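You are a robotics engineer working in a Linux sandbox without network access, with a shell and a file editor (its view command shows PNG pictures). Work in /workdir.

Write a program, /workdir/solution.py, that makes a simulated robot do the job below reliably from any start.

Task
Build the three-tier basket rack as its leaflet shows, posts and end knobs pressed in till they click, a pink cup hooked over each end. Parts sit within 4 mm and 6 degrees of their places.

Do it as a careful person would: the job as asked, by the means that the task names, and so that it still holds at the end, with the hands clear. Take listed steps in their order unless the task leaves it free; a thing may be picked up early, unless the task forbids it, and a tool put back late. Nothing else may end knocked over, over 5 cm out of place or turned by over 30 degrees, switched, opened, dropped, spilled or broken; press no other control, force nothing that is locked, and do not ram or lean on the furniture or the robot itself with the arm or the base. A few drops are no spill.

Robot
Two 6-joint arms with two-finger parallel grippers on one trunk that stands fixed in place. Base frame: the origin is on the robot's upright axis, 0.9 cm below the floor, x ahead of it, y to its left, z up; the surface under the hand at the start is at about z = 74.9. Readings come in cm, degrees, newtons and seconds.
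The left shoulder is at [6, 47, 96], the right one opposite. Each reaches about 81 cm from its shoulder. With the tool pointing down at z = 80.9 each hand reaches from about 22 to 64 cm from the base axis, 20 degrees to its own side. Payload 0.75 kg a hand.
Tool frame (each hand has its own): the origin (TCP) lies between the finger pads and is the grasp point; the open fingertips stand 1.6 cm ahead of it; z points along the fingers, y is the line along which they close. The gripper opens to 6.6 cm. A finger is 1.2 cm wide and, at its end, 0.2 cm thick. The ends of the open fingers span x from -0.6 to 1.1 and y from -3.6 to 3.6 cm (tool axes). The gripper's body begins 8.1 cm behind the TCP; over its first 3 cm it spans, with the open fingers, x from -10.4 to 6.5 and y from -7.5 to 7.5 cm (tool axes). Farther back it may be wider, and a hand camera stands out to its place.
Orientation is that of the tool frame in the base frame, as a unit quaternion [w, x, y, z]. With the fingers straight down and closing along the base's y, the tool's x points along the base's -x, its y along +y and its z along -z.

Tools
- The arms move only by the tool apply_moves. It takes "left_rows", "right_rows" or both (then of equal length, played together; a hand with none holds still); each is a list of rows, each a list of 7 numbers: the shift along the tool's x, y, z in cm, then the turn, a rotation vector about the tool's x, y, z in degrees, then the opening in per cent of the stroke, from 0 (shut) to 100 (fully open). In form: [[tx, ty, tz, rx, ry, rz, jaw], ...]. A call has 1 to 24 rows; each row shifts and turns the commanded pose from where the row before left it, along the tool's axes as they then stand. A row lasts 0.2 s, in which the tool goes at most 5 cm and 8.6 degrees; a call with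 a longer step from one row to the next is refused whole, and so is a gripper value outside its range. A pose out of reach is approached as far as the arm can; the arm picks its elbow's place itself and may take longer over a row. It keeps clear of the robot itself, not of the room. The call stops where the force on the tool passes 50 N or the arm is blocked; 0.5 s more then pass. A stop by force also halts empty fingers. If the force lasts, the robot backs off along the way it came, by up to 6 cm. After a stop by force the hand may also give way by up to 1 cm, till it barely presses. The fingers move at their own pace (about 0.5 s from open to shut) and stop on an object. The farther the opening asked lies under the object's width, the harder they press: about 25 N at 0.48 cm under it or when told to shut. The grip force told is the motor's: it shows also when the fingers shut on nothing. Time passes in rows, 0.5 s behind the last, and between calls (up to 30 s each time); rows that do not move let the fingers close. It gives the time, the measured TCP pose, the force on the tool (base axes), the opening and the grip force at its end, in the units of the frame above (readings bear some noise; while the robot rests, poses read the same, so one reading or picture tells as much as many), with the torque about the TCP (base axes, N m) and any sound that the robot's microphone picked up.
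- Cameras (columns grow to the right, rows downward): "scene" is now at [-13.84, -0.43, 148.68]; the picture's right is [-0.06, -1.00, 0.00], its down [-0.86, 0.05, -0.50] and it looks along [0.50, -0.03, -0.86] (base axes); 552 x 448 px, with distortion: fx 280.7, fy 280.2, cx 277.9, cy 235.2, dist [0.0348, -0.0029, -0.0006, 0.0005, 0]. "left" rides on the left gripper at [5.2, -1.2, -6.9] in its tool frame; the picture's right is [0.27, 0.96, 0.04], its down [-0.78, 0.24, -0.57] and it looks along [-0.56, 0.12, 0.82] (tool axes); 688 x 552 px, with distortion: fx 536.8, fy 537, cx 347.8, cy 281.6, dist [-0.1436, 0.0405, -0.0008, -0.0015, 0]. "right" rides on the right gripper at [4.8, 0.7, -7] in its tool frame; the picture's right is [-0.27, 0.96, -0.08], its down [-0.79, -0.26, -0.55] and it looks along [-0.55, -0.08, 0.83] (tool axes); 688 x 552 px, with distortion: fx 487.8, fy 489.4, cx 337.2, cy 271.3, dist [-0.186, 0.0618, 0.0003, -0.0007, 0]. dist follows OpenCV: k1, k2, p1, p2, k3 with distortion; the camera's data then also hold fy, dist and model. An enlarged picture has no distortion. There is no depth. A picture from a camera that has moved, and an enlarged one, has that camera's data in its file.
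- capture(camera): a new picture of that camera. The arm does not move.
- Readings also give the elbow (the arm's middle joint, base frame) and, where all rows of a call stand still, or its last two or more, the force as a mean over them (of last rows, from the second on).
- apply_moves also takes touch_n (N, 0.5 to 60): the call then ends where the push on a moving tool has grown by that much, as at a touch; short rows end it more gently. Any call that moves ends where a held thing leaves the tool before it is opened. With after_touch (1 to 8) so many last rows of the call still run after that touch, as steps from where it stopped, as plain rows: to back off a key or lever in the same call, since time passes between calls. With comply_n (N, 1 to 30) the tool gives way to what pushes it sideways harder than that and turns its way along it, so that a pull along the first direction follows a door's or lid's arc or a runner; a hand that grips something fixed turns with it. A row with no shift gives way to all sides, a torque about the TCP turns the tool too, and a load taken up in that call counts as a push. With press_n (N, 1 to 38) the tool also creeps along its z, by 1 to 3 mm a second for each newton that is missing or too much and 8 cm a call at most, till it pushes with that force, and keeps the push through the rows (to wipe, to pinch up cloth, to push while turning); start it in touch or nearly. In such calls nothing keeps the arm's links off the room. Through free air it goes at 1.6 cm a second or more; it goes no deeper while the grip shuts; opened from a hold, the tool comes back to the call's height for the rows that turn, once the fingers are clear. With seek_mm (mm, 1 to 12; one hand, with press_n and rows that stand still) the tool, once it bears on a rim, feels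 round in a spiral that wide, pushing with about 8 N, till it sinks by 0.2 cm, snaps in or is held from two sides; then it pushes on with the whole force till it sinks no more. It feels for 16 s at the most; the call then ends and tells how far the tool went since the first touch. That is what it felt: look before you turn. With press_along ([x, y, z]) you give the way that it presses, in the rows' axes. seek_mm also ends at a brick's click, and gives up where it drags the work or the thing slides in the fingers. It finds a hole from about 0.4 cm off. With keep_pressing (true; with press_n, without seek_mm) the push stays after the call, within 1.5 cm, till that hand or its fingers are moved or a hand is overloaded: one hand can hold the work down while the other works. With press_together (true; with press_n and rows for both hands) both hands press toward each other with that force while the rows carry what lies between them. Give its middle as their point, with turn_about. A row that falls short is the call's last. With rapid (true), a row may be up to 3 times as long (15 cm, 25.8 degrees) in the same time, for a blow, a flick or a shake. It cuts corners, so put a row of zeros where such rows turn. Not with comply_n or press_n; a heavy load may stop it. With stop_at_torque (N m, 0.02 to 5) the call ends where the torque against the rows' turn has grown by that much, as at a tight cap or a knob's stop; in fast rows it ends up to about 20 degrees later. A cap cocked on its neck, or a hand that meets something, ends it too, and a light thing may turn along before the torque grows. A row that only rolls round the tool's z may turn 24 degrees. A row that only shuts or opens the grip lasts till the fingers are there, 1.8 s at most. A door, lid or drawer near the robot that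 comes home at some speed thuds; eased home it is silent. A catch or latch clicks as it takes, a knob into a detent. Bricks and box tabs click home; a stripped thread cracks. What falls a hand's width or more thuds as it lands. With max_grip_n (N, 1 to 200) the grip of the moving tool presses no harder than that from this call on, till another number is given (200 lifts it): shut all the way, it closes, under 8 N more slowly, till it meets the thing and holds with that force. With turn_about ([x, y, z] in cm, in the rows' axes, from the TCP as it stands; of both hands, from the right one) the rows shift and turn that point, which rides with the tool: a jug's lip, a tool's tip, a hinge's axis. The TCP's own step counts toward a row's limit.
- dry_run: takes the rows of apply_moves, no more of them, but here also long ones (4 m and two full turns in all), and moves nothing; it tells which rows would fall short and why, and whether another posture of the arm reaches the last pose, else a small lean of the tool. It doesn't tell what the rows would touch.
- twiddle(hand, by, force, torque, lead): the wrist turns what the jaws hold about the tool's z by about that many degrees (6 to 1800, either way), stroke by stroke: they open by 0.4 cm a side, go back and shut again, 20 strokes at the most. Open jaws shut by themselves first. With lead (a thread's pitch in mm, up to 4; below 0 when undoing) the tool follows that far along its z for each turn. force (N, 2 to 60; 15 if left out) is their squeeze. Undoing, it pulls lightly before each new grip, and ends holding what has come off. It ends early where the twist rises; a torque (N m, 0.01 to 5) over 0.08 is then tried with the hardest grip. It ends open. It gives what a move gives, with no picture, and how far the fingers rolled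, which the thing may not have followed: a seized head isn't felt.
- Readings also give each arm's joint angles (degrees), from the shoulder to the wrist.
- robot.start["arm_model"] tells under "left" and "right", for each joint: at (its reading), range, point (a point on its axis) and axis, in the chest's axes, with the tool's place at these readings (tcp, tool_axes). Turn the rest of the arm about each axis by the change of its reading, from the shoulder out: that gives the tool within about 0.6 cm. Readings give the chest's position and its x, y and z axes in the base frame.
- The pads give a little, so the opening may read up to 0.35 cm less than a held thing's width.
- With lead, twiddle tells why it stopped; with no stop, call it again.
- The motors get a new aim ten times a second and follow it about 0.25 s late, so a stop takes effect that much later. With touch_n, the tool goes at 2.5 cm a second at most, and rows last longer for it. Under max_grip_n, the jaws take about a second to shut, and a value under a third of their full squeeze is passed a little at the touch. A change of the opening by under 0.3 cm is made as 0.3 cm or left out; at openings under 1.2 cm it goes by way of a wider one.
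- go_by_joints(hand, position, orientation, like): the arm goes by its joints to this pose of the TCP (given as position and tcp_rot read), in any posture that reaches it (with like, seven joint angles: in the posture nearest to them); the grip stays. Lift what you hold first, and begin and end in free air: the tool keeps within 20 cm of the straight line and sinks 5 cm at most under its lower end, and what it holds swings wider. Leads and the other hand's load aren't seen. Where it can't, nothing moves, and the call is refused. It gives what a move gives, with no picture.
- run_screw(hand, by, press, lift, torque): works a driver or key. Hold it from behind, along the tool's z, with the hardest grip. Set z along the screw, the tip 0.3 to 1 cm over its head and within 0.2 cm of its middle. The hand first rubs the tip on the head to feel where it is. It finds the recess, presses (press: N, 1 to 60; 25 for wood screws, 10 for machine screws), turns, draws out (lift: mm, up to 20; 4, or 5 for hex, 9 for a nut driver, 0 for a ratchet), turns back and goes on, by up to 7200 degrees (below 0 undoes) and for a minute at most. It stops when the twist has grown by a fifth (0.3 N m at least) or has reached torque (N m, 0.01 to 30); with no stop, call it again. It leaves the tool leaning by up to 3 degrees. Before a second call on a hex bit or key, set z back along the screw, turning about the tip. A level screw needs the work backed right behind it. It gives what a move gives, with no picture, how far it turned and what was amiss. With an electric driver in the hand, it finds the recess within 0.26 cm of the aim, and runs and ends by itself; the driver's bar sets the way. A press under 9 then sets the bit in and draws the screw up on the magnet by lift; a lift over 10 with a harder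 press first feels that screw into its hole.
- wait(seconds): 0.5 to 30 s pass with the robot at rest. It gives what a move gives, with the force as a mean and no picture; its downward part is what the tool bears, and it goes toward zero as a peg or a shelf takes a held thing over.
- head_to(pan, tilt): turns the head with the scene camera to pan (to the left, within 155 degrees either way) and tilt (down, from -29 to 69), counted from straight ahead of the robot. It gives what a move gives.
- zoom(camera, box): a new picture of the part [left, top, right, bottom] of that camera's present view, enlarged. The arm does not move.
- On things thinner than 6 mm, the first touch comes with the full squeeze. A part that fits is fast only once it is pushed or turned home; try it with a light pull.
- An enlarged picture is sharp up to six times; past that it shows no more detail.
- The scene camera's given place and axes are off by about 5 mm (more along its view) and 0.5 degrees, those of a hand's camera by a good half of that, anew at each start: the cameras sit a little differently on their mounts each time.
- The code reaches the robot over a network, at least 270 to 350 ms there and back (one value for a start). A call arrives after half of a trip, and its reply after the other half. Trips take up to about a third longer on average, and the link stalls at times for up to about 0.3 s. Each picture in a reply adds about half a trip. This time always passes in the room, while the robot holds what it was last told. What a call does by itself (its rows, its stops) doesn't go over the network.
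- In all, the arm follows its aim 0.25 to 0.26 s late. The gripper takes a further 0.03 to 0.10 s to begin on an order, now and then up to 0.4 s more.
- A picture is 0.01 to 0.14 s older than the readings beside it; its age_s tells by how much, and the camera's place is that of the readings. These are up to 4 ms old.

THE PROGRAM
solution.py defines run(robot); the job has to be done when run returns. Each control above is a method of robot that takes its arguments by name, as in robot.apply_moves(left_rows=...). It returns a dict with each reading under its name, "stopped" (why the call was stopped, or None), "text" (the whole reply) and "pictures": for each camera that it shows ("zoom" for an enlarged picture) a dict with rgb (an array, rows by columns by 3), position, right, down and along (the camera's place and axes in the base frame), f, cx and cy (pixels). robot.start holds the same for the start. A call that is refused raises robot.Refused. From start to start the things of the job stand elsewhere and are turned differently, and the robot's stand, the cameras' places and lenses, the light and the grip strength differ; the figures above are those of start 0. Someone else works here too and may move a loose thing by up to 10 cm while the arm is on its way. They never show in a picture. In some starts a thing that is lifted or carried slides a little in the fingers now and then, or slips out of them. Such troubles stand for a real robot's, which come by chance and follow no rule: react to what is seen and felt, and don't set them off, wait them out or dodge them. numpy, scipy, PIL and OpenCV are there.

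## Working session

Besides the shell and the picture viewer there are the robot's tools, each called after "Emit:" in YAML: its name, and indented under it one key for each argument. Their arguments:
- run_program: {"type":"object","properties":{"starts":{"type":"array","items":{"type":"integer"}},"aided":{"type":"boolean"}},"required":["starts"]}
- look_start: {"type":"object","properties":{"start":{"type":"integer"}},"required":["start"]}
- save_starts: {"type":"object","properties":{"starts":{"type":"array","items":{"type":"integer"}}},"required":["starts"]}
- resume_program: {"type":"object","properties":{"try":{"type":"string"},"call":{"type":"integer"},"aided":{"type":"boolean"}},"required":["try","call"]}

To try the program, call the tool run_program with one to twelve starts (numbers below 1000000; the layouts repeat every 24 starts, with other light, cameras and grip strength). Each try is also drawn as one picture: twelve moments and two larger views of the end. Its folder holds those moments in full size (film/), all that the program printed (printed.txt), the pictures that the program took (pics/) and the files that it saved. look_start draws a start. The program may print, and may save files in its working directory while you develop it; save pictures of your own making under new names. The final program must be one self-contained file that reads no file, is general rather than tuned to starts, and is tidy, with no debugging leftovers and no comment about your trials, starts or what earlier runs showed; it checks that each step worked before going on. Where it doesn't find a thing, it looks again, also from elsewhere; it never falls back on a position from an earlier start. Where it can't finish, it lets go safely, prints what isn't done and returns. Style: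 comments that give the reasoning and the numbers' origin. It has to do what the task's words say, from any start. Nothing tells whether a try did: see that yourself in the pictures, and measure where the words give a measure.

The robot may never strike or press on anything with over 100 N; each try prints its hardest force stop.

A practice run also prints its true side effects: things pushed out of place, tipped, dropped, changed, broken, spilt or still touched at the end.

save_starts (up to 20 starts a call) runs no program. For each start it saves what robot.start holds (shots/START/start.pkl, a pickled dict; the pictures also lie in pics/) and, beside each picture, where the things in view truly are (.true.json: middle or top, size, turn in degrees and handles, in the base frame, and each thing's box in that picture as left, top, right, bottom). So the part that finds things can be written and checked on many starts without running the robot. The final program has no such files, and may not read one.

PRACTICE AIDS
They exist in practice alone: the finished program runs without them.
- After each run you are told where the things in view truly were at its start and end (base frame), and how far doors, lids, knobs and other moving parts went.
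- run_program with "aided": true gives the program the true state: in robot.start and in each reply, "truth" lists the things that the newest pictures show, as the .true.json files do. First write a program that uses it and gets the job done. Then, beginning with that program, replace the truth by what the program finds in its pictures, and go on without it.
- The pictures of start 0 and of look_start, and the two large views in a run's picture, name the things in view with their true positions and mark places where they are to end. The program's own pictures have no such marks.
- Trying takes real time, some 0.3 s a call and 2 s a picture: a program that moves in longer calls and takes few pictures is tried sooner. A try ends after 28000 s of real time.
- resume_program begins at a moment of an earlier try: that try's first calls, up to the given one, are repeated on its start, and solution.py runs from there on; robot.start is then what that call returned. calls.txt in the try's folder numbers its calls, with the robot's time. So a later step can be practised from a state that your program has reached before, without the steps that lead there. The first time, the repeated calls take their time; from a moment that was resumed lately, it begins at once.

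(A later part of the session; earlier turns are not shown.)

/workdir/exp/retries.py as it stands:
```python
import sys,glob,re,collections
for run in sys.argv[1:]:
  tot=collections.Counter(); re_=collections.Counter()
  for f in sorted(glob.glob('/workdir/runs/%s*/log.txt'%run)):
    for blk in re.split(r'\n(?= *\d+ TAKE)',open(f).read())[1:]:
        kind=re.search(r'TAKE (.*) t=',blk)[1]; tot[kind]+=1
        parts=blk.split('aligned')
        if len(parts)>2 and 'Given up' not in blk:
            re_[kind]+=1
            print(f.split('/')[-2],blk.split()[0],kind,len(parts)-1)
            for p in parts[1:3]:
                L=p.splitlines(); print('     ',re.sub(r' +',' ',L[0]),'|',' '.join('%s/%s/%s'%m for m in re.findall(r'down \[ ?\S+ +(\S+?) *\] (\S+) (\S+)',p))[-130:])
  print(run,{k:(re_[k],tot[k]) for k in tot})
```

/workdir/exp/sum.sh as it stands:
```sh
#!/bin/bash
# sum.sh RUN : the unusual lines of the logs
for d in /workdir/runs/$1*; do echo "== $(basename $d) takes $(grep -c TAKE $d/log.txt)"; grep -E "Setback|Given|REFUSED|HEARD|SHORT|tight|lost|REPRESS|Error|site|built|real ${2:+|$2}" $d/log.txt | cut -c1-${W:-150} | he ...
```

View /workdir/runs/025_start43/film.png

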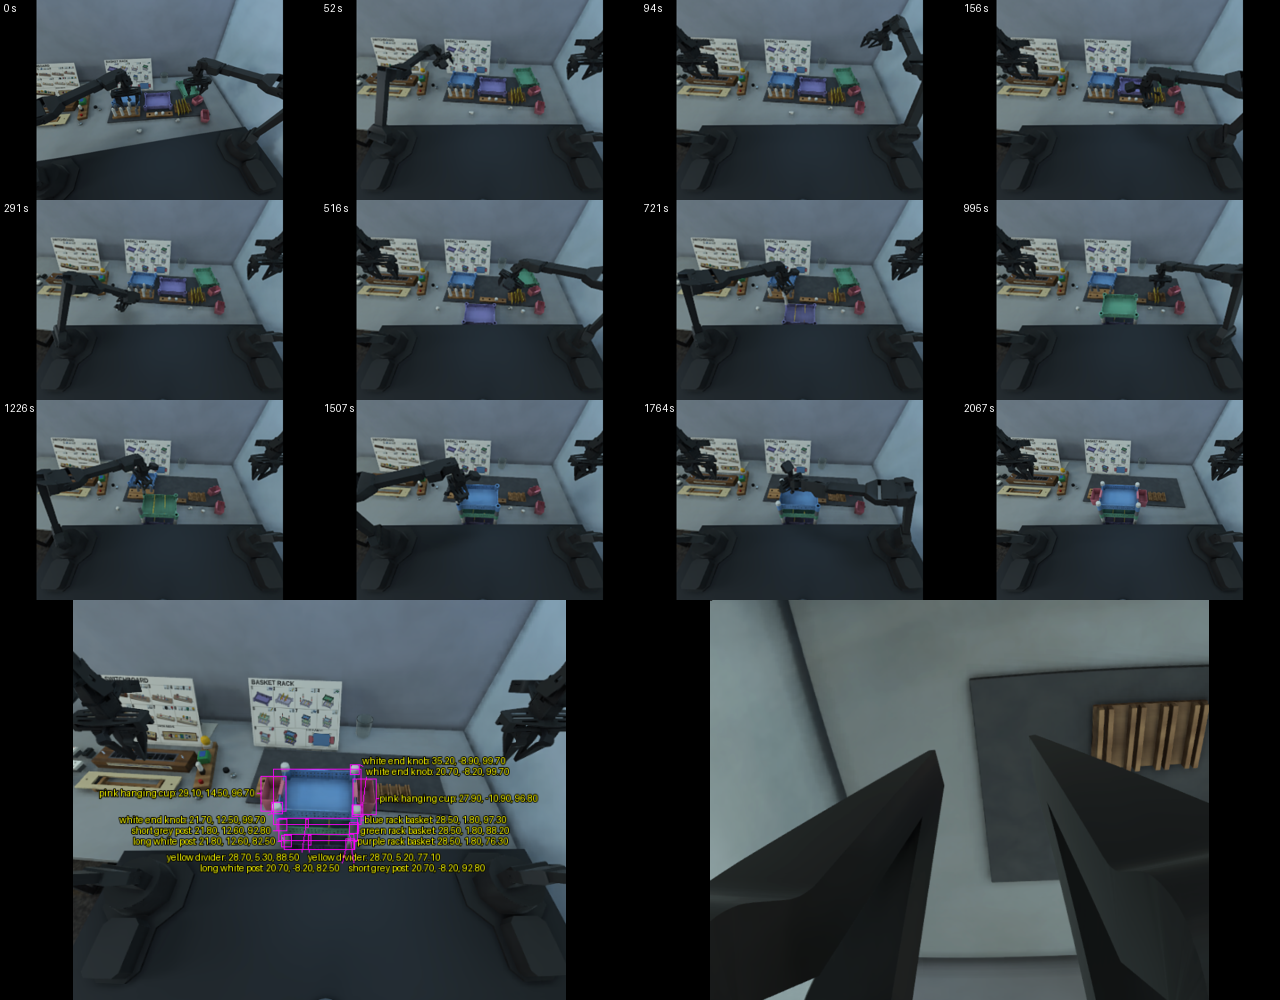

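Emit:
run_program:
  starts: [56,49,50,51,52,55,58,59,64,41,46,47]

```text
start 56: the program ran to its end; ended at 1925 s after 982 calls; force stops 0; side effects: none; picture: runs/026_start56/film.png
truly, at the start (base frame, cm): purple rack basket middle [54.1, 5.0, 76.5], turned -85.0 degrees; green rack basket middle [59.6, 30.9, 76.1], turned 98.0 degrees; blue rack basket middle [74.8, -22.8, 76.0], turned -156.0 degrees; yellow divider middle [42.4, -19.1, 76.6], turned -84.0 degrees; yellow divider middle [45.8, -18.8, 76.6], turned 96.0 degrees; yellow divider middle [48.2, -19.1, 76.6], turned 98.0 degrees; yellow divider middle [52.8, -18.1, 76.6], turned 96.0 degrees; pink hanging cup middle [45.7, -31.6, 76.8], turned -172.0 degrees; pink hanging cup middle [53.9, -30.8, 76.8], turned 150.0 degrees; long white post middle [44.0, 31.8, 79.1], turned 164.0 degrees; short grey post middle [37.2, 33.8, 78.0], turned 140.0 degrees; white end knob middle [37.2, 11.5, 75.3], turned 124.0 degrees; long white post middle [41.6, 36.2, 79.1], turned -35.0 degrees; short grey post middle [46.4, 27.3, 78.0], turned 97.0 degrees; white end knob middle [42.1, -1.3, 76.0], turned 18.0 degrees; long white post middle [41.9, 24.9, 79.1], turned -55.0 degrees
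truly, at the end (base frame, cm): purple rack basket middle [27.9, 1.0, 75.5], turned -88.0 degrees; green rack basket middle [27.9, 1.1, 86.6], turned 92.0 degrees; blue rack basket middle [27.9, 1.1, 95.1], turned -88.0 degrees; yellow divider middle [27.8, 4.2, 76.2], turned -178.0 degrees; yellow divider middle [27.8, 4.2, 86.9], turned -178.0 degrees; yellow divider middle [28.0, -2.1, 76.2], turned 2.0 degrees; yellow divider middle [28.0, -2.1, 86.9], turned 2.0 degrees; pink hanging cup middle [27.5, 12.9, 94.6], turned -88.0 degrees; pink hanging cup middle [28.3, -10.8, 94.6], turned 92.0 degrees; short grey post middle [20.8, 10.5, 90.8], turned 95.0 degrees; white end knob middle [21.5, -8.8, 97.3], turned 161.0 degrees; long white post middle [20.8, 10.5, 81.2], turned -30.0 degrees; white end knob middle [35.0, -8.4, 97.3], turned 106.0 degrees; long white post middle [21.5, -8.9, 81.2], turned -117.0 degrees; white end knob middle [34.3, 10.9, 97.3], turned 54.0 degrees; short grey post middle [21.5, -8.9, 90.8], turned 97.0 degrees
)]
 981    seated True [-0.02 -0.01  0.04  0.04  0.02  0.  ] [(1.0, 75)]
 981 The rack is built.
 982 real 2945 cpu 385

start 49: the program ran to its end; ended at 1898 s after 986 calls; force stops 0; side effects: none; picture: runs/026_start49/film.png
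truly, at the start (base frame, cm): purple rack basket middle [56.6, 0.9, 77.8], turned -83.0 degrees; green rack basket middle [60.5, 26.2, 77.4], turned 89.0 degrees; blue rack basket middle [74.9, -28.4, 77.4], turned -58.0 degrees; yellow divider middle [44.7, -20.1, 77.9], turned -83.0 degrees; yellow divider middle [46.9, -19.0, 77.9], turned 97.0 degrees; yellow divider middle [50.4, -19.7, 77.9], turned 103.0 degrees; yellow divider middle [55.2, -18.8, 77.9], turned 97.0 degrees; pink hanging cup middle [44.8, -35.4, 78.2], turned -13.0 degrees; pink hanging cup middle [58.2, -33.8, 78.2], turned -62.0 degrees; long white post middle [42.6, 16.1, 80.5], turned -63.0 degrees; short grey post middle [47.7, 16.3, 79.4], turned -166.0 degrees; white end knob middle [41.5, 11.3, 76.6], turned -99.0 degrees; long white post middle [46.9, 31.6, 80.5], turned -1.0 degrees; short grey post middle [47.4, 21.4, 79.4], turned -80.0 degrees; white end knob middle [44.2, 1.4, 77.3], turned -15.0 degrees; long white post middle [42.1, 26.3, 80.5], turned 166.0 degrees
truly, at the end (base frame, cm): purple rack basket middle [28.9, 0.9, 76.9], turned -87.0 degrees; green rack basket middle [28.8, 0.8, 88.1], turned 93.0 degrees; blue rack basket middle [28.8, 0.8, 96.7], turned 93.0 degrees; yellow divider middle [29.0, -2.4, 88.4], turned -177.0 degrees; yellow divider middle [28.6, 4.1, 77.5], turned 3.0 degrees; yellow divider middle [29.1, -2.4, 77.5], turned 3.0 degrees; yellow divider middle [28.6, 4.0, 88.4], turned 3.0 degrees; pink hanging cup middle [29.4, -11.2, 96.2], turned 93.0 degrees; pink hanging cup middle [28.0, 12.8, 96.2], turned -87.0 degrees; short grey post middle [22.5, -9.4, 92.4], turned -180.0 degrees; white end knob middle [35.1, 11.0, 99.0],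 turned 44.0 degrees; white end knob middle [21.4, 10.2, 99.0], turned 92.0 degrees; long white post middle [22.6, -9.3, 82.7], turned 128.0 degrees; short grey post middle [21.4, 10.3, 92.4], turned -75.0 degrees; white end knob middle [36.2, -8.6, 99.0], turned 136.0 degrees; long white post middle [21.4, 10.3, 82.7], turned 29.0 degrees
)]
 985    seated True [ 0.01  0.01  0.06  0.06 -0.02  0.  ] [(1.0, 75)]
 985 The rack is built.
 986 real 2910 cpu 391

start 50: the program ran to its end; ended at 2168 s after 1120 calls; force stops 0; side effects: none; picture: runs/026_start50/film.png
truly, at the start (base frame, cm): purple rack basket middle [60.9, -4.5, 76.8], turned -93.0 degrees; green rack basket middle [69.9, 20.3, 76.4], turned 88.0 degrees; blue rack basket middle [67.9, -30.6, 76.4], turned 85.0 degrees; yellow divider middle [56.2, -24.6, 76.9], turned -95.0 degrees; yellow divider middle [52.4, -24.2, 76.9], turned -95.0 degrees; yellow divider middle [48.6, -23.9, 76.9], turned -95.0 degrees; yellow divider middle [44.8, -23.5, 76.9], turned -95.0 degrees; pink hanging cup middle [41.9, -38.4, 77.1], turned -75.0 degrees; pink hanging cup middle [53.5, -37.8, 77.2], turned -174.0 degrees; long white post middle [49.0, 12.8, 79.7], turned 14.0 degrees; short grey post middle [49.9, 18.2, 78.5], turned 64.0 degrees; white end knob middle [47.4, -12.5, 76.3], turned -54.0 degrees; long white post middle [54.4, 12.0, 79.7], turned 48.0 degrees; short grey post middle [55.3, 17.4, 78.5], turned -6.0 degrees; white end knob middle [47.7, -7.2, 76.3], turned 24.0 degrees; long white post middle [50.7, 23.7, 79.7], turned 138.0 degrees
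truly, at the end (base frame, cm): purple rack basket middle [29.7, 1.5, 75.9], turned -92.0 degrees; green rack basket middle [29.7, 1.5, 87.9], turned 88.0 degrees; blue rack basket middle [29.6, 1.4, 97.3], turned 88.0 degrees; yellow divider middle [29.9, 4.9, 76.6], turned 178.0 degrees; yellow divider middle [29.5, -2.1, 88.3], turned -2.0 degrees; yellow divider middle [29.6, -2.0, 76.6], turned 178.0 degrees; yellow divider middle [29.8, 5.0, 88.3], turned -2.0 degrees; pink hanging cup middle [41.9, -38.4, 77.0], turned -76.0 degrees; pink hanging cup middle [53.6, -37.8, 77.2], turned -174.0 degrees; short grey post middle [22.0, -8.9, 92.6], turned 44.0 degrees; white end knob middle [21.9, -8.9, 99.7], turned 35.0 degrees; long white post middle [22.0, -8.9, 82.1], turned 9.0 degrees; short grey post middle [37.4, 11.8, 92.6], turned -48.0 degrees; white end knob middle [47.2, -6.7, 76.3], turned 20.0 degrees; white end knob middle [22.5, 12.2, 99.7], turned -65.0 degrees; long white post middle [22.6, 12.3, 82.1], turned -163.0 degrees
missed the knob
1119 Given up, since the fingers missed the knob. Not fitted: cup (2), knob (1).
1120 real 3272 cpu 506

start 51: the program ran to its end; ended at 2001 s after 1039 calls; force stops 0; side effects: none; picture: runs/026_start51/film.png
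truly, at the start (base frame, cm): purple rack basket middle [55.7, -7.2, 76.4], turned -98.0 degrees; green rack basket middle [64.2, 17.5, 76.1], turned 79.0 degrees; blue rack basket middle [72.7, -37.9, 76.0], turned 43.0 degrees; yellow divider middle [42.9, -25.7, 76.5], turned 87.0 degrees; yellow divider middle [44.7, -26.2, 76.5], turned 90.0 degrees; yellow divider middle [49.6, -26.5, 76.5], turned 89.0 degrees; yellow divider middle [51.5, -26.2, 76.5], turned 90.0 degrees; pink hanging cup middle [42.5, -38.6, 76.8], turned -179.0 degrees; pink hanging cup middle [51.7, -38.3, 76.8], turned 178.0 degrees; long white post middle [49.9, 27.9, 79.0], turned 91.0 degrees; short grey post middle [45.0, 22.8, 78.0], turned -33.0 degrees; white end knob middle [26.3, 10.7, 74.4], turned -34.0 degrees; long white post middle [44.9, 27.8, 79.0], turned 92.0 degrees; short grey post middle [50.1, 18.0, 78.0], turned -89.0 degrees; white end knob middle [42.0, -7.2, 76.0], turned 88.0 degrees; long white post middle [50.0, 22.9, 79.0], turned -86.0 degrees
truly, at the end (base frame, cm): purple rack basket middle [28.2, 1.3, 75.5], turned -92.0 degrees; green rack basket middle [28.2, 1.3, 86.4], turned 88.0 degrees; blue rack basket middle [28.2, 1.2, 94.7], turned 88.0 degrees; yellow divider middle [28.3, 4.5, 76.2], turned -2.0 degrees; yellow divider middle [28.3, 4.4, 86.6], turned 178.0 degrees; yellow divider middle [28.2, -1.8, 76.2], turned -2.0 degrees; yellow divider middle [28.1, -1.9, 86.6], turned -2.0 degrees; pink hanging cup middle [28.6, 12.9, 94.2], turned -92.0 degrees; pink hanging cup middle [27.9, -10.4, 94.2], turned 88.0 degrees; short grey post middle [21.3, -8.1, 90.6], turned -83.0 degrees; white end knob middle [35.1, 10.6, 96.9], turned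 45.0 degrees; long white post middle [21.8, 11.0, 81.1], turned 46.0 degrees; white end knob middle [21.2, -8.1, 96.9], turned -165.0 degrees; long white post middle [21.3, -8.0, 81.1], turned -156.0 degrees; short grey post middle [21.8, 11.0, 90.6], turned -157.0 degrees; white end knob middle [34.6, -8.5, 96.9], turned 4.0 degrees
)]
1038    seated True [-0.01 -0.01  0.05 -0.06 -0.    0.  ] [(1.0, 72)]
1038 The rack is built.
1039 real 2982 cpu 397

start 52: the program ran to its end; ended at 1894 s after 1004 calls; force stops 0; side effects: none; picture: runs/026_start52/film.png
truly, at the start (base frame, cm): purple rack basket middle [59.7, -6.9, 77.3], turned -91.0 degrees; green rack basket middle [68.1, -43.2, 76.9], turned 96.0 degrees; blue rack basket middle [68.4, 18.7, 76.9], turned -89.0 degrees; yellow divider middle [55.1, -27.1, 77.4], turned -93.0 degrees; yellow divider middle [52.9, -26.8, 77.4], turned -92.0 degrees; yellow divider middle [49.1, -26.7, 77.4], turned -92.0 degrees; yellow divider middle [46.8, -25.6, 77.4], turned -93.0 degrees; pink hanging cup middle [45.1, -39.6, 77.7], turned 178.0 degrees; pink hanging cup middle [53.1, -40.6, 77.7], turned -3.0 degrees; long white post middle [49.2, 16.5, 80.1], turned 156.0 degrees; short grey post middle [48.7, 21.9, 79.0], turned -111.0 degrees; white end knob middle [47.5, 6.0, 76.0], turned 87.0 degrees; long white post middle [55.1, 11.6, 80.1], turned -171.0 degrees; short grey post middle [53.7, 27.8, 79.0], turned -98.0 degrees; white end knob middle [46.6, -9.2, 76.8], turned 170.0 degrees; long white post middle [49.7, 11.1, 80.1], turned 162.0 degrees
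truly, at the end (base frame, cm): purple rack basket middle [29.3, 2.0, 76.4], turned -89.0 degrees; green rack basket middle [29.3, 2.0, 88.3], turned 91.0 degrees; blue rack basket middle [29.3, 1.9, 97.5], turned -89.0 degrees; yellow divider middle [29.3, 5.4, 77.1], turned -179.0 degrees; yellow divider middle [29.3, -1.5, 88.6], turned -179.0 degrees; yellow divider middle [29.2, 5.4, 88.6], turned 1.0 degrees; yellow divider middle [29.4, -1.4, 77.1], turned -179.0 degrees; pink hanging cup middle [29.4, -10.8, 96.9], turned 91.0 degrees; pink hanging cup middle [29.0, 14.7, 96.9], turned -89.0 degrees; long white post middle [21.9, 12.3, 82.5], turned 136.0 degrees; short grey post middle [21.8, 12.3, 92.9], turned -155.0 degrees; white end knob middle [36.4, 12.5, 99.9], turned 43.0 degrees; long white post middle [22.2, -8.5, 82.5], turned 165.0 degrees; short grey post middle [22.1, -8.6, 92.9], turned -118.0 degrees; white end knob middle [36.7, -8.4, 99.9], turned 93.0 degrees; white end knob middle [22.1, -8.6, 99.9], turned -121.0 degrees
)]
1003    seated True [ 0.01  0.01  0.06  0.07 -0.05 -0.  ] [(1.0, 79)]
1003 The rack is built.
1004 real 2863 cpu 360

start 55: the program ran to its end; ended at 1925 s after 987 calls; force stops 0; side effects: none; picture: runs/026_start55/film.png
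truly, at the start (base frame, cm): purple rack basket middle [52.2, -2.8, 77.5], turned -81.0 degrees; green rack basket middle [67.9, -33.1, 77.1], turned 109.0 degrees; blue rack basket middle [60.4, 22.6, 77.1], turned -89.0 degrees; yellow divider middle [40.5, -25.9, 77.6], turned 94.0 degrees; yellow divider middle [43.9, -25.7, 77.6], turned 94.0 degrees; yellow divider middle [48.3, -24.0, 77.6], turned 93.0 degrees; yellow divider middle [50.7, -25.2, 77.6], turned 94.0 degrees; pink hanging cup middle [40.6, -37.9, 77.8], turned -108.0 degrees; pink hanging cup middle [50.1, -39.0, 77.8], turned 42.0 degrees; long white post middle [40.7, 24.1, 80.0], turned -100.0 degrees; short grey post middle [41.9, 14.4, 79.0], turned 93.0 degrees; white end knob middle [28.1, 12.5, 75.4], turned 166.0 degrees; long white post middle [41.3, 19.3, 80.0], turned -83.0 degrees; short grey post middle [46.2, 19.9, 79.0], turned 10.0 degrees; white end knob middle [40.5, -8.0, 77.0], turned -6.0 degrees; long white post middle [46.8, 15.0, 80.0], turned -62.0 degrees
truly, at the end (base frame, cm): purple rack basket middle [26.7, 1.0, 76.5], turned -87.0 degrees; green rack basket middle [26.7, 1.0, 87.3], turned -87.0 degrees; blue rack basket middle [26.7, 1.0, 95.6], turned -87.0 degrees; yellow divider middle [26.6, 4.1, 77.2], turned -177.0 degrees; yellow divider middle [26.5, 4.1, 87.6], turned -177.0 degrees; yellow divider middle [26.8, -2.1, 77.2], turned 3.0 degrees; yellow divider middle [26.8, -2.1, 87.6], turned 3.0 degrees; pink hanging cup middle [26.1, 12.5, 95.1], turned -87.0 degrees; pink hanging cup middle [27.2, -10.6, 95.1], turned 93.0 degrees; long white post middle [19.7, 10.1, 82.1], turned -58.0 degrees; short grey post middle [19.7, 10.1, 91.5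], turned 51.0 degrees; white end knob middle [32.8, 10.7, 97.8], turned -57.0 degrees; white end knob middle [20.6, -8.8, 97.8], turned 117.0 degrees; long white post middle [20.6, -8.7, 82.1], turned -166.0 degrees; short grey post middle [20.5, -8.8, 91.5], turned 148.0 degrees; white end knob middle [33.7, -8.1, 97.8], turned -57.0 degrees
)]
 986    seated True [ 0.01 -0.    0.05  0.   -0.01  0.  ] [(1.0, 71)]
 986 The rack is built.
 987 real 3036 cpu 429

start 58: the program ran to its end; ended at 2128 s after 1080 calls; force stops 0; side effects: none; picture: runs/026_start58/film.png
truly, at the start (base frame, cm): purple rack basket middle [53.9, -0.3, 77.6], turned -86.0 degrees; green rack basket middle [70.4, -26.4, 77.2], turned 7.0 degrees; blue rack basket middle [59.8, 26.1, 77.2], turned 97.0 degrees; yellow divider middle [53.2, -20.3, 77.7], turned -87.0 degrees; yellow divider middle [49.5, -20.5, 77.7], turned -87.0 degrees; yellow divider middle [47.2, -20.8, 77.7], turned -92.0 degrees; yellow divider middle [42.1, -20.9, 77.7], turned 93.0 degrees; pink hanging cup middle [44.4, -34.5, 78.0], turned -176.0 degrees; pink hanging cup middle [52.1, -34.4, 78.0], turned 173.0 degrees; long white post middle [42.3, 14.8, 80.4], turned 0.0 degrees; short grey post middle [41.2, 37.4, 76.2], turned -144.0 degrees; white end knob middle [32.2, 8.3, 75.4], turned -126.0 degrees; long white post middle [46.6, 31.2, 80.4], turned -4.0 degrees; short grey post middle [41.9, 20.1, 79.2], turned -178.0 degrees; white end knob middle [41.6, -4.4, 77.1], turned -80.0 degrees; long white post middle [41.6, 25.5, 80.4], turned -81.0 degrees
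truly, at the end (base frame, cm): purple rack basket middle [27.7, 0.8, 76.7], turned -87.0 degrees; green rack basket middle [27.6, 0.8, 88.4], turned 93.0 degrees; blue rack basket middle [27.6, 0.7, 97.4], turned 93.0 degrees; yellow divider middle [27.4, 4.2, 88.7], turned -177.0 degrees; yellow divider middle [27.5, 4.2, 77.4], turned 3.0 degrees; yellow divider middle [27.8, -2.6, 77.4], turned -177.0 degrees; yellow divider middle [27.8, -2.6, 88.7], turned 3.0 degrees; pink hanging cup middle [26.9, 13.3, 96.9], turned -87.0 degrees; pink hanging cup middle [28.4, -11.8, 96.9], turned 93.0 degrees; short grey post middle [19.8, 10.6, 92.9], turned -144.0 degrees; white end knob middle [34.2, 11.4, 99.8], turned -19.0 degrees; short grey post middle [21.1, -9.9, 92.9], turned -166.0 degrees; white end knob middle [21.0, -10.0, 99.8], turned -170.0 degrees; long white post middle [19.9, 10.6, 82.7], turned -47.0 degrees; white end knob middle [35.4, -9.1, 99.8], turned -71.0 degrees; long white post middle [21.1, -9.9, 82.7], turned -146.0 degrees
)]
1079    seated True [-0.01 -0.01  0.06 -0.03  0.06 -0.  ] [(1.0, 78)]
1079 The rack is built.
1080 real 3150 cpu 488

start 59: the program ran to its end; ended at 1881 s after 986 calls; force stops 0; side effects: none; picture: runs/026_start59/film.png
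truly, at the start (base frame, cm): purple rack basket middle [52.5, -5.7, 77.9], turned -91.0 degrees; green rack basket middle [58.8, 17.6, 77.5], turned 82.0 degrees; blue rack basket middle [66.9, -33.8, 77.5], turned 170.0 degrees; yellow divider middle [39.2, -27.4, 78.0], turned -88.0 degrees; yellow divider middle [44.0, -25.8, 78.0], turned 88.0 degrees; yellow divider middle [46.0, -27.2, 78.0], turned 92.0 degrees; yellow divider middle [49.5, -27.1, 78.0], turned 92.0 degrees; pink hanging cup middle [40.7, -39.3, 78.2], turned 176.0 degrees; pink hanging cup middle [49.2, -41.9, 78.2], turned 20.0 degrees; long white post middle [45.4, 9.5, 80.5], turned -36.0 degrees; short grey post middle [40.5, 10.4, 79.4], turned 137.0 degrees; white end knob middle [30.1, 4.2, 75.8], turned -129.0 degrees; long white post middle [41.5, 15.3, 80.5], turned -90.0 degrees; short grey post middle [46.3, 14.3, 79.4], turned 83.0 degrees; white end knob middle [39.7, -11.6, 77.4], turned 83.0 degrees; long white post middle [42.4, 20.1, 80.5], turned 131.0 degrees
truly, at the end (base frame, cm): purple rack basket middle [27.0, 2.2, 77.0], turned -92.0 degrees; green rack basket middle [27.0, 2.3, 87.8], turned 88.0 degrees; blue rack basket middle [27.0, 2.3, 96.2], turned -92.0 degrees; yellow divider middle [27.0, 5.4, 77.6], turned -2.0 degrees; yellow divider middle [26.8, -0.9, 77.6], turned -2.0 degrees; yellow divider middle [27.1, 5.4, 88.1], turned 178.0 degrees; yellow divider middle [26.8, -0.9, 88.1], turned -2.0 degrees; pink hanging cup middle [27.4, 13.9, 95.7], turned -92.0 degrees; pink hanging cup middle [26.6, -9.4, 95.7], turned 88.0 degrees; long white post middle [20.0, -7.1, 82.6], turned -80.0 degrees; white end knob middle [33.9, 11.5, 98.4],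 turned -150.0 degrees; short grey post middle [20.6, 12.0, 92.0], turned 66.0 degrees; white end knob middle [20.0, -7.0, 98.4], turned -137.0 degrees; white end knob middle [33.3, -7.5, 98.4], turned -91.0 degrees; long white post middle [20.6, 11.9, 82.6], turned 103.0 degrees; short grey post middle [20.0, -7.0, 92.0], turned -120.0 degrees
8, 237)]
 985    seated True [0.01 0.01 0.06 0.06 0.01 0.  ] [(1.0, 72)]
 985 The rack is built.
 986 real 3072 cpu 436

start 64: the program ran to its end; ended at 2112 s after 1089 calls; force stops 0; side effects: none; picture: runs/026_start64/film.png
truly, at the start (base frame, cm): purple rack basket middle [55.3, 1.2, 76.4], turned -84.0 degrees; green rack basket middle [73.9, -29.2, 76.0], turned -122.0 degrees; blue rack basket middle [62.6, 29.2, 76.0], turned -83.0 degrees; yellow divider middle [47.8, -15.5, 76.5], turned 12.0 degrees; yellow divider middle [48.5, -19.0, 76.5], turned 12.0 degrees; yellow divider middle [49.2, -22.5, 76.5], turned 12.0 degrees; yellow divider middle [50.0, -26.1, 76.5], turned -168.0 degrees; pink hanging cup middle [47.3, -33.6, 76.7], turned -177.0 degrees; pink hanging cup middle [55.5, -35.8, 76.7], turned 169.0 degrees; long white post middle [48.7, 22.6, 79.1], turned 29.0 degrees; short grey post middle [43.9, 38.4, 75.1], turned 83.0 degrees; white end knob middle [37.6, 13.7, 74.2], turned -161.0 degrees; long white post middle [43.5, 22.7, 79.1], turned 98.0 degrees; short grey post middle [43.6, 27.9, 78.0], turned 117.0 degrees; white end knob middle [44.3, -3.2, 75.9], turned -141.0 degrees; long white post middle [43.4, 17.5, 79.1], turned 171.0 degrees
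truly, at the end (base frame, cm): purple rack basket middle [28.7, 1.7, 75.4], turned -89.0 degrees; green rack basket middle [28.6, 1.7, 86.9], turned -89.0 degrees; blue rack basket middle [28.6, 1.6, 95.7], turned -89.0 degrees; yellow divider middle [28.5, 4.9, 87.2], turned 1.0 degrees; yellow divider middle [28.6, 4.9, 76.1], turned 1.0 degrees; yellow divider middle [28.8, -1.7, 76.1], turned 1.0 degrees; yellow divider middle [28.7, -1.6, 87.2], turned -179.0 degrees; pink hanging cup middle [28.4, 13.8, 95.2], turned -89.0 degrees; pink hanging cup middle [28.8, -10.6, 95.2], turned 91.0 degrees; short grey post middle [21.4, 11.5, 91.3], turned -168.0 degrees; white end knob middle [35.5, 11.7, 98.0], turned 73.0 degrees; white end knob middle [35.8, -8.3, 98.0], turned 138.0 degrees; long white post middle [21.8, -8.5, 81.4], turned 139.0 degrees; short grey post middle [21.8, -8.5, 91.3], turned 45.0 degrees; white end knob middle [21.4, 11.5, 98.0], turned 175.0 degrees; long white post middle [21.5, 11.5, 81.4], turned 74.0 degrees
)]
1088    seated True [-0.    0.02  0.05  0.06 -0.01  0.  ] [(1.0, 76)]
1088 The rack is built.
1089 real 3010 cpu 382

start 41: the program ran to its end; ended at 1875 s after 953 calls; force stops 0; side effects: none; picture: runs/026_start41/film.png
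truly, at the start (base frame, cm): purple rack basket middle [51.9, -3.1, 76.9], turned -90.0 degrees; green rack basket middle [69.0, -40.3, 76.5], turned -150.0 degrees; blue rack basket middle [60.4, 24.0, 76.5], turned 90.0 degrees; yellow divider middle [40.4, -24.3, 77.0], turned 93.0 degrees; yellow divider middle [43.8, -24.1, 77.0], turned 93.0 degrees; yellow divider middle [47.2, -23.9, 77.0], turned 93.0 degrees; yellow divider middle [50.6, -23.7, 77.0], turned 93.0 degrees; pink hanging cup middle [41.3, -36.1, 77.2], turned -178.0 degrees; pink hanging cup middle [48.5, -37.2, 77.2], turned 178.0 degrees; long white post middle [43.7, 13.6, 79.5], turned -141.0 degrees; short grey post middle [46.2, 24.3, 78.4], turned -13.0 degrees; white end knob middle [33.7, 5.8, 74.8], turned 177.0 degrees; long white post middle [42.6, 18.4, 79.5], turned -76.0 degrees; short grey post middle [41.4, 23.2, 78.4], turned -27.0 degrees; white end knob middle [40.1, -3.0, 76.4], turned 155.0 degrees; long white post middle [47.4, 19.5, 79.5], turned 113.0 degrees
truly, at the end (base frame, cm): purple rack basket middle [27.2, 1.6, 76.0], turned -86.0 degrees; green rack basket middle [27.2, 1.6, 86.8], turned -86.0 degrees; blue rack basket middle [27.2, 1.6, 95.1], turned 94.0 degrees; yellow divider middle [27.5, -1.6, 76.6], turned 4.0 degrees; yellow divider middle [27.0, 4.7, 76.6], turned 4.0 degrees; yellow divider middle [27.4, -1.6, 87.0], turned 4.0 degrees; yellow divider middle [27.0, 4.7, 87.0], turned -176.0 degrees; pink hanging cup middle [26.3, 13.1, 94.6], turned -86.0 degrees; pink hanging cup middle [28.1, -9.9, 94.6], turned 94.0 degrees; long white post middle [21.4, -8.4, 81.6], turned 143.0 degrees; short grey post middle [19.9, 10.5, 90.9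], turned -44.0 degrees; white end knob middle [33.1, 11.5, 97.3], turned 158.0 degrees; long white post middle [19.9, 10.5, 81.6], turned -44.0 degrees; short grey post middle [21.3, -8.3, 90.9], turned -47.0 degrees; white end knob middle [19.9, 10.5, 97.3], turned 12.0 degrees; white end knob middle [34.5, -7.4, 97.3], turned 35.0 degrees
)]
 952    seated True [-0.01 -0.    0.05 -0.03  0.02  0.  ] [(1.0, 72)]
 952 The rack is built.
 953 real 2953 cpu 413

start 46: the program ran to its end; ended at 1935 s after 1015 calls; force stops 0; side effects: none; picture: runs/026_start46/film.png
truly, at the start (base frame, cm): purple rack basket middle [57.1, -4.2, 77.5], turned -97.0 degrees; green rack basket middle [67.1, -35.1, 77.1], turned -87.0 degrees; blue rack basket middle [64.4, 22.9, 77.1], turned 85.0 degrees; yellow divider middle [52.0, -25.5, 77.6], turned -94.0 degrees; yellow divider middle [49.5, -24.1, 77.6], turned -93.0 degrees; yellow divider middle [44.3, -23.4, 77.6], turned -95.0 degrees; yellow divider middle [41.9, -23.7, 77.6], turned -93.0 degrees; pink hanging cup middle [44.8, -38.8, 77.9], turned 179.0 degrees; pink hanging cup middle [53.9, -37.3, 77.9], turned 176.0 degrees; long white post middle [44.1, 14.0, 80.3], turned -66.0 degrees; short grey post middle [49.5, 13.3, 79.2], turned 78.0 degrees; white end knob middle [31.3, 8.1, 75.3], turned 27.0 degrees; long white post middle [44.8, 19.4, 80.3], turned -50.0 degrees; short grey post middle [50.2, 18.7, 79.2], turned -17.0 degrees; white end knob middle [43.8, -6.2, 77.0], turned -91.0 degrees; long white post middle [45.5, 24.8, 80.3], turned -179.0 degrees
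truly, at the end (base frame, cm): purple rack basket middle [28.4, 1.9, 76.6], turned -89.0 degrees; green rack basket middle [28.3, 1.9, 88.6], turned -89.0 degrees; blue rack basket middle [28.3, 1.9, 97.8], turned 91.0 degrees; yellow divider middle [28.4, -1.5, 77.3], turned -179.0 degrees; yellow divider middle [28.3, -1.6, 88.9], turned -179.0 degrees; yellow divider middle [28.3, 5.4, 77.3], turned 1.0 degrees; yellow divider middle [28.2, 5.4, 88.9], turned 1.0 degrees; pink hanging cup middle [28.1, 14.7, 97.3], turned -89.0 degrees; pink hanging cup middle [28.5, -11.0, 97.3], turned 91.0 degrees; long white post middle [20.8, 12.3, 82.8], turned -22.0 degrees; white end knob middle [35.5, 12.5, 100.3], turned -94.0 degrees; short grey post middle [21.2, -8.8, 93.2], turned -34.0 degrees; white end knob middle [21.1, -8.8, 100.3], turned 111.0 degrees; white end knob middle [35.8, -8.5, 100.3], turned -82.0 degrees; long white post middle [21.2, -8.7, 82.8], turned 85.0 degrees; short grey post middle [20.8, 12.3, 93.2], turned 160.0 degrees
)]
1014    seated True [-0.02 -0.    0.07 -0.06  0.05 -0.  ] [(1.0, 80)]
1014 The rack is built.
1015 real 3054 cpu 430

start 47: the program ran to its end; ended at 1987 s after 1014 calls; force stops 0; side effects: none; picture: runs/026_start47/film.png
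truly, at the start (base frame, cm): purple rack basket middle [59.3, -4.8, 77.1], turned -79.0 degrees; green rack basket middle [74.1, -34.6, 76.8], turned 95.0 degrees; blue rack basket middle [65.9, 21.9, 76.8], turned -97.0 degrees; yellow divider middle [44.3, -24.4, 77.2], turned -91.0 degrees; yellow divider middle [47.7, -24.5, 77.2], turned 89.0 degrees; yellow divider middle [51.1, -24.5, 77.2], turned 89.0 degrees; yellow divider middle [54.5, -24.5, 77.2], turned -91.0 degrees; pink hanging cup middle [44.4, -37.7, 77.5], turned -167.0 degrees; pink hanging cup middle [57.4, -38.2, 77.5], turned 6.0 degrees; long white post middle [48.0, 15.1, 79.7], turned 17.0 degrees; short grey post middle [52.5, 25.1, 78.6], turned -45.0 degrees; white end knob middle [46.1, 8.3, 76.0], turned 116.0 degrees; long white post middle [47.8, 20.0, 79.7], turned -118.0 degrees; short grey post middle [52.7, 20.2, 78.6], turned -64.0 degrees; white end knob middle [45.7, -6.0, 76.7], turned -115.0 degrees; long white post middle [52.9, 15.3, 79.7], turned 56.0 degrees
truly, at the end (base frame, cm): purple rack basket middle [28.8, 1.8, 76.2], turned -93.0 degrees; green rack basket middle [28.7, 1.8, 86.9], turned 87.0 degrees; blue rack basket middle [28.7, 1.8, 95.2], turned -93.0 degrees; yellow divider middle [28.7, -1.3, 76.8], turned 177.0 degrees; yellow divider middle [28.9, 4.9, 76.8], turned -3.0 degrees; yellow divider middle [28.9, 4.9, 87.2], turned 177.0 degrees; yellow divider middle [28.6, -1.3, 87.2], turned 177.0 degrees; pink hanging cup middle [28.1, -9.7, 94.7], turned 87.0 degrees; pink hanging cup middle [29.3, 13.3, 94.7], turned -93.0 degrees; long white post middle [22.6, 11.5, 81.7], turned -1.0 degrees; white end knob middle [35.8, 10.9, 97.4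], turned -52.0 degrees; white end knob middle [34.9, -8.0, 97.4], turned 171.0 degrees; long white post middle [21.7, -7.3, 81.7], turned 10.0 degrees; short grey post middle [21.7, -7.3, 91.1], turned -76.0 degrees; white end knob middle [21.7, -7.3, 97.4], turned 73.0 degrees; short grey post middle [22.6, 11.6, 91.1], turned 4.0 degrees
)]
1013    seated True [ 0.02  0.01  0.06  0.04 -0.02  0.  ] [(1.0, 72)]
1013 The rack is built.
1014 real 2703 cpu 355
```

```bash
cd /workdir; W=125 N=14 exp/sum.sh 026 | grep -v "site\|real"; python3 exp/retries.py 026
```

```text
== 026_start41 takes 24
 674    tight route -1.4 [0.41, 4]
 720    tight route -0.71 [4, 4]
 801    tight route -0.61 [3.79, 4]
 952 The rack is built.
== 026_start46 takes 25
 737    tight route -1.8 [0.65, 4]
1014 The rack is built.
== 026_start47 takes 28
 654    tight route -0.65 [0.22, 4]
 715    lost knob [33.76 33.37 74.96]
 715 Setback: the knob is not where it was thought to be
 782    tight route -0.92 [2.61, 4]
 818 Setback: the fingers missed the knob
 838 Setback: the fingers missed the knob
 859 Setback: the fingers missed the knob
 883    tight route -0.74 [2.13, 4]
1013 The rack is built.
== 026_start49 takes 25
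 985 The rack is built.
== 026_start50 takes 31
 129    lost knob [ 28.24 -29.45  74.69]
 129 Setback: the knob is not seen where it was set down
 176    lost purple [60.96 -3.92 76.48]
 176 Setback: the purple is not where it was thought to be
 237 Setback: the fingers missed the divider
 519    lost divider [ 52.77 -23.71  76.62]
 519 Setback: the divider is not where it was thought to be
 776 Setback: the short post did not click
 803    tight route -1.79 [2.02, 4]
 950 Setback: the knob did not click
 976 Setback: the fingers missed the knob
 996 Setback: the fingers missed the knob
1015 Setback: the fingers do not get round the knob
== 026_start51 takes 25
 746    tight route -0.83 [4.0, 4]
1038 The rack is built.
== 026_start52 takes 24
 700    tight route -1.25 [0.94, 4]
1003 The rack is built.
== 026_start55 takes 25
 715    tight route -1.54 [0.53, 4]
 986 The rack is built.
== 026_start56 takes 25
 981 The rack is built.
== 026_start58 takes 28
 211    lost purple [53.64 -0.14 77.76]
 211 Setback: the purple is not where it was thought to be
1079 The rack is built.
== 026_start59 takes 25
 772    tight route -0.63 [3.92, 4]
 848    tight route -0.82 [4, 4]
 985 The rack is built.
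== 026_start64 takes 28
 213 Setback: the fingers do not get round the short post
 805    tight route -1.63 [0.81, 4]
1088 The rack is built.
026_start51 322 long post 2
       3 [0.08 1.37] 0.6 [-0.8 2.5 2.1] | 1.35/-0.6/6.0
       3 [0.07 1.51] 0.5 [-4.8 11.9 -0.8] | 1.28/-0.4/7.0 0.79/-0.35/0.9 0.18/-0.39/4.8
026_start51 808 knob 2
       1 [0.04 1.72] 1.36 [ 7.9 -16.1 3.2] | 1.28/0.55/0.3 1.06/0.07/4.3
       2 [0.08 1.59] 0.14 [0.4 0.1 3.5] | 1.19/-0.01/4.0 0.78/-0.06/2.3 0.32/-0.24/7.8 0.29/-0.51/15.7
026_start52 758 knob 4
       1 [0.07 1.87] 0.86 [ 5.4 -10.2 4.6] | 1.49/0.13/4.5 1.48/-0.32/8.9
       1 [0.01 1.78] 1.58 [ 10. -16.6 3.7] | 1.55/0.54/2.6 1.55/-0.03/6.7
026 {'knob': (2, 92), 'purple': (0, 15), 'divider': (0, 50), 'long post': (1, 48), 'green': (0, 12), 'short post': (0, 51), 'blue': (0, 12), 'cup': (0, 33)}
```

```bash
cd /workdir; exp/lg 026_start50 820 1120 "down|rack|press|held" | cut -c1-160 | head -90
```

```text
 823 seated True [-0.07 -0.08 -0.1 -0.06 -0.03 -0.04] [(0.95, 120), (0.88, 328)]
 823 TAKE knob t=1630.1 right cost 1.21 open 3.9 tilt 31 [33.89 -23.47 74.49] -> [22.32 12.48 99.12] [24. 36. 107. 33. 57. -136.]
 828 seen [-0.03 -0.13 0.01] [1.67 -0.07 -3.28] [(1.0, 107), (0.87, 113)]
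 833 at pick [0.07 0.04 0.39] [0.07 0.1 -0.34] [-10.8 -7.6 16.6]
 834 shut 2.48 2.64
 835 lifted [-0.07 -0.1 1.35] [-0.65 0.1 0.78] [10.3 5.4 -9.6]
 845 aligned 2 [0.08 1.74] 1.25 [-0.7 1.8 0.9]
 855 seated True [-0.08 -0.04 0.2 0.24 -0.16 0.] [(1.0, 94)]
 860 PRESS left [-65. 5. 89. 0. 86. -5.] [0.02 -0. 0.29]
 869 TAKE knob t=1744.0 left cost 0.19 open 4.6 tilt 6 [29.24 33.63 74.86] -> [37.24 12.39 99.12] [-28. 18. 134. -3. 34. -1.]
 873 seen [0.01 -0.06 0.] [-1.74 -3.42 -1.18] [(1.0, 94), (0.96, 80)]
 878 at pick [-0.06 0.01 0.07] [0.19 0.15 0.13] [2.1 -1.4 5.6]
 879 shut 2.48 2.64
 880 lifted [-0.31 0.17 1.84] [0.02 0.98 0.1] [0.2 0. -10.3]
 889 aligned 2 [0.07 1.81] 1.74 [13.8 -13.9 4.9]
 898 seated True [0.01 0.05 0.19 0.04 0.04 -0.] [(1.0, 94), (1.0, 81)]
 901 PRESS left [-47. 21. 66. 0. 92. -107.] [-0.03 0.01 0.62]
 909 TAKE knob t=1824.4 right cost 0.25 open 4.6 tilt 0 [47.53 -11.96 76.13] -> [22.29 -8.74 99.1] [40. 51. 63. 0. 66. 65.]
 914 seen [-0.01 -0.06 -0.02] [0.1 -0.07 -2.64] [(1.0, 93), (0.97, 29)]
 920 at pick [0.17 0.14 0.29] [-0.7 -0.49 -0.06] [20.2 16.5 6.6]
 921 shut 2.45 2.64
 922 lifted [-0.39 -0.31 1.2] [1.29 0.53 -0.05] [8.7 8.4 -6.6]
 931 aligned 2 [0.06 2.12] 0.39 [2.1 7.1 8.1]
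 940 seated True [-0.01 0.03 0.24 -0.14 0.04 0.] [(0.99, 93), (0.78, 62)]
 945 PRESS right [67. 12. 80. 0. 88. 7.] [-0.02 -0.15 0.86]
 950 Setback: the knob did not click
 962 PRESS right [68. 12. 80. 0. 88. -22.] [-0.03 -0.08 0.86]
 965 TAKE knob t=1918.5 right cost 0.38 open 4.6 tilt 16 [47.51 -6.71 76.09] -> [36.81 -8.98 99.13] [40. 52. 63. 15. 57. -63.]
 969 seen [-0.05 -0.44 0.09] [0.22 0.04 0.85] [(1.0, 83)]
 975 at pick [-0.12 0.13 -0.17] [-0.05 0.09 -0.12] [9.4 9.8 -1.4]
 976 shut 4.06 2.64
 976 Setback: the fingers missed the knob
 986 TAKE knob t=1947.6 right cost 0.45 open 4.6 tilt 24 [47.45 -7.15 76.18] -> [36.68 -9.12 99.12] [36. 49. 71. 27. 50. 105.]
 990 seen [0.01 0.03 -0.04] [-0.32 0.15 -2.79] [(1.0, 94)]
 995 at pick [-0.11 -0.07 -0.11] [0.52 -0.19 -0.03] [-16.6 -13.4 4.7]
 996 shut 4.2 2.64
 996 Setback: the fingers missed the knob
1006 TAKE knob t=1977.9 right cost 0.62 open 4.6 tilt 8 [47.46 -7.12 76.14] -> [36.68 -9.11 99.11] [43. 53. 60. 3. 60. -21.]
1010 seen [-0.38 0.1 0.03] [0.08 -0.12 -1.1] [(1.0, 86)]
1015 at pick [0.24 0.07 0.64] [0.02 -0.43 -0.12] [11.1 9.2 16.7]
1015 Setback: the fingers do not get round the knob
1025 TAKE knob t=2007.9 right cost 0.66 open 4.6 tilt 24 [47.09 -7.02 76.16] -> [36.69 -9.11 99.11] [35. 57. 56. 26. 68. 84.]
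1029 seen [0.03 0.38 -0.03] [-0.1 -0.13 -1.48] [(1.0, 94)]
1035 at pick [0.28 0.19 0.75] [-0.79 0.55 -0.27] [5.6 0.8 16.7]
1035 Setback: the fingers do not get round the knob
1045 TAKE knob t=2037.1 right cost 0.73 open 4.6 tilt 24 [47.11 -6.63 76.13] -> [36.69 -9.11 99.11] [36. 57. 55. 26. 67. -94.]
1049 seen [0.4 0.3 0.08] [0.22 -0.05 5.37] [(0.89, 85)]
1055 at pick [0.24 0.12 0.61] [0.66 -0.59 0.34] [15.5 8.1 17.8]
1055 Setback: the fingers do not get round the knob
1065 TAKE knob t=2066.7 right cost 0.94 open 4.6 tilt 8 [47.51 -6.34 76.21] -> [36.69 -9.11 99.1] [43. 53. 60. 3. 59. 156.]
1069 seen [-0.36 -0.14 -0.05] [-0.12 0.21 -0.36] [(1.0, 93)]
1075 at pick [-0.52 0.14 -0.91] [0.56 -0.11 -0.4] [-1.2 -2.7 4.3]
1075 Setback: the fingers do not get round the knob
1085 TAKE knob t=2098.2 right cost 1.41 open 4.6 tilt 16 [47.15 -6.48 76.15] -> [36.69 -9.1 99.1] [40. 52. 63. 16. 57. -63.]
1089 seen [-0.69 -0.02 0.07] [0.1 0.01 0.81] [(1.0, 89)]
1094 at pick [-0.1 -0.1 -0.04] [-0.13 0.43 -0.28] [-17.6 -16.5 3.4]
1095 shut 4.17 2.64
1095 Setback: the fingers missed the knob
1105 TAKE knob t=2131.3 right cost 1.48 open 4.6 tilt 48 [46.46 -6.5 76.22] -> [36.69 -9.1 99.1] [34. 45. 92. 81. 34. -115.]
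1109 seen [0.15 0.07 -0.01] [0.22 -0.13 -3.] [(0.96, 81)]
1114 at pick [0.04 -0.08 0.13] [0.1 0.09 0.43] [-11.9 -8.7 7.3]
1115 shut 3.74 2.64
1115 Setback: the fingers missed the knob
1119 Given up, since the fingers missed the knob. Not fitted: cup (2), knob (1).
1120 real 3272 cpu 506
```

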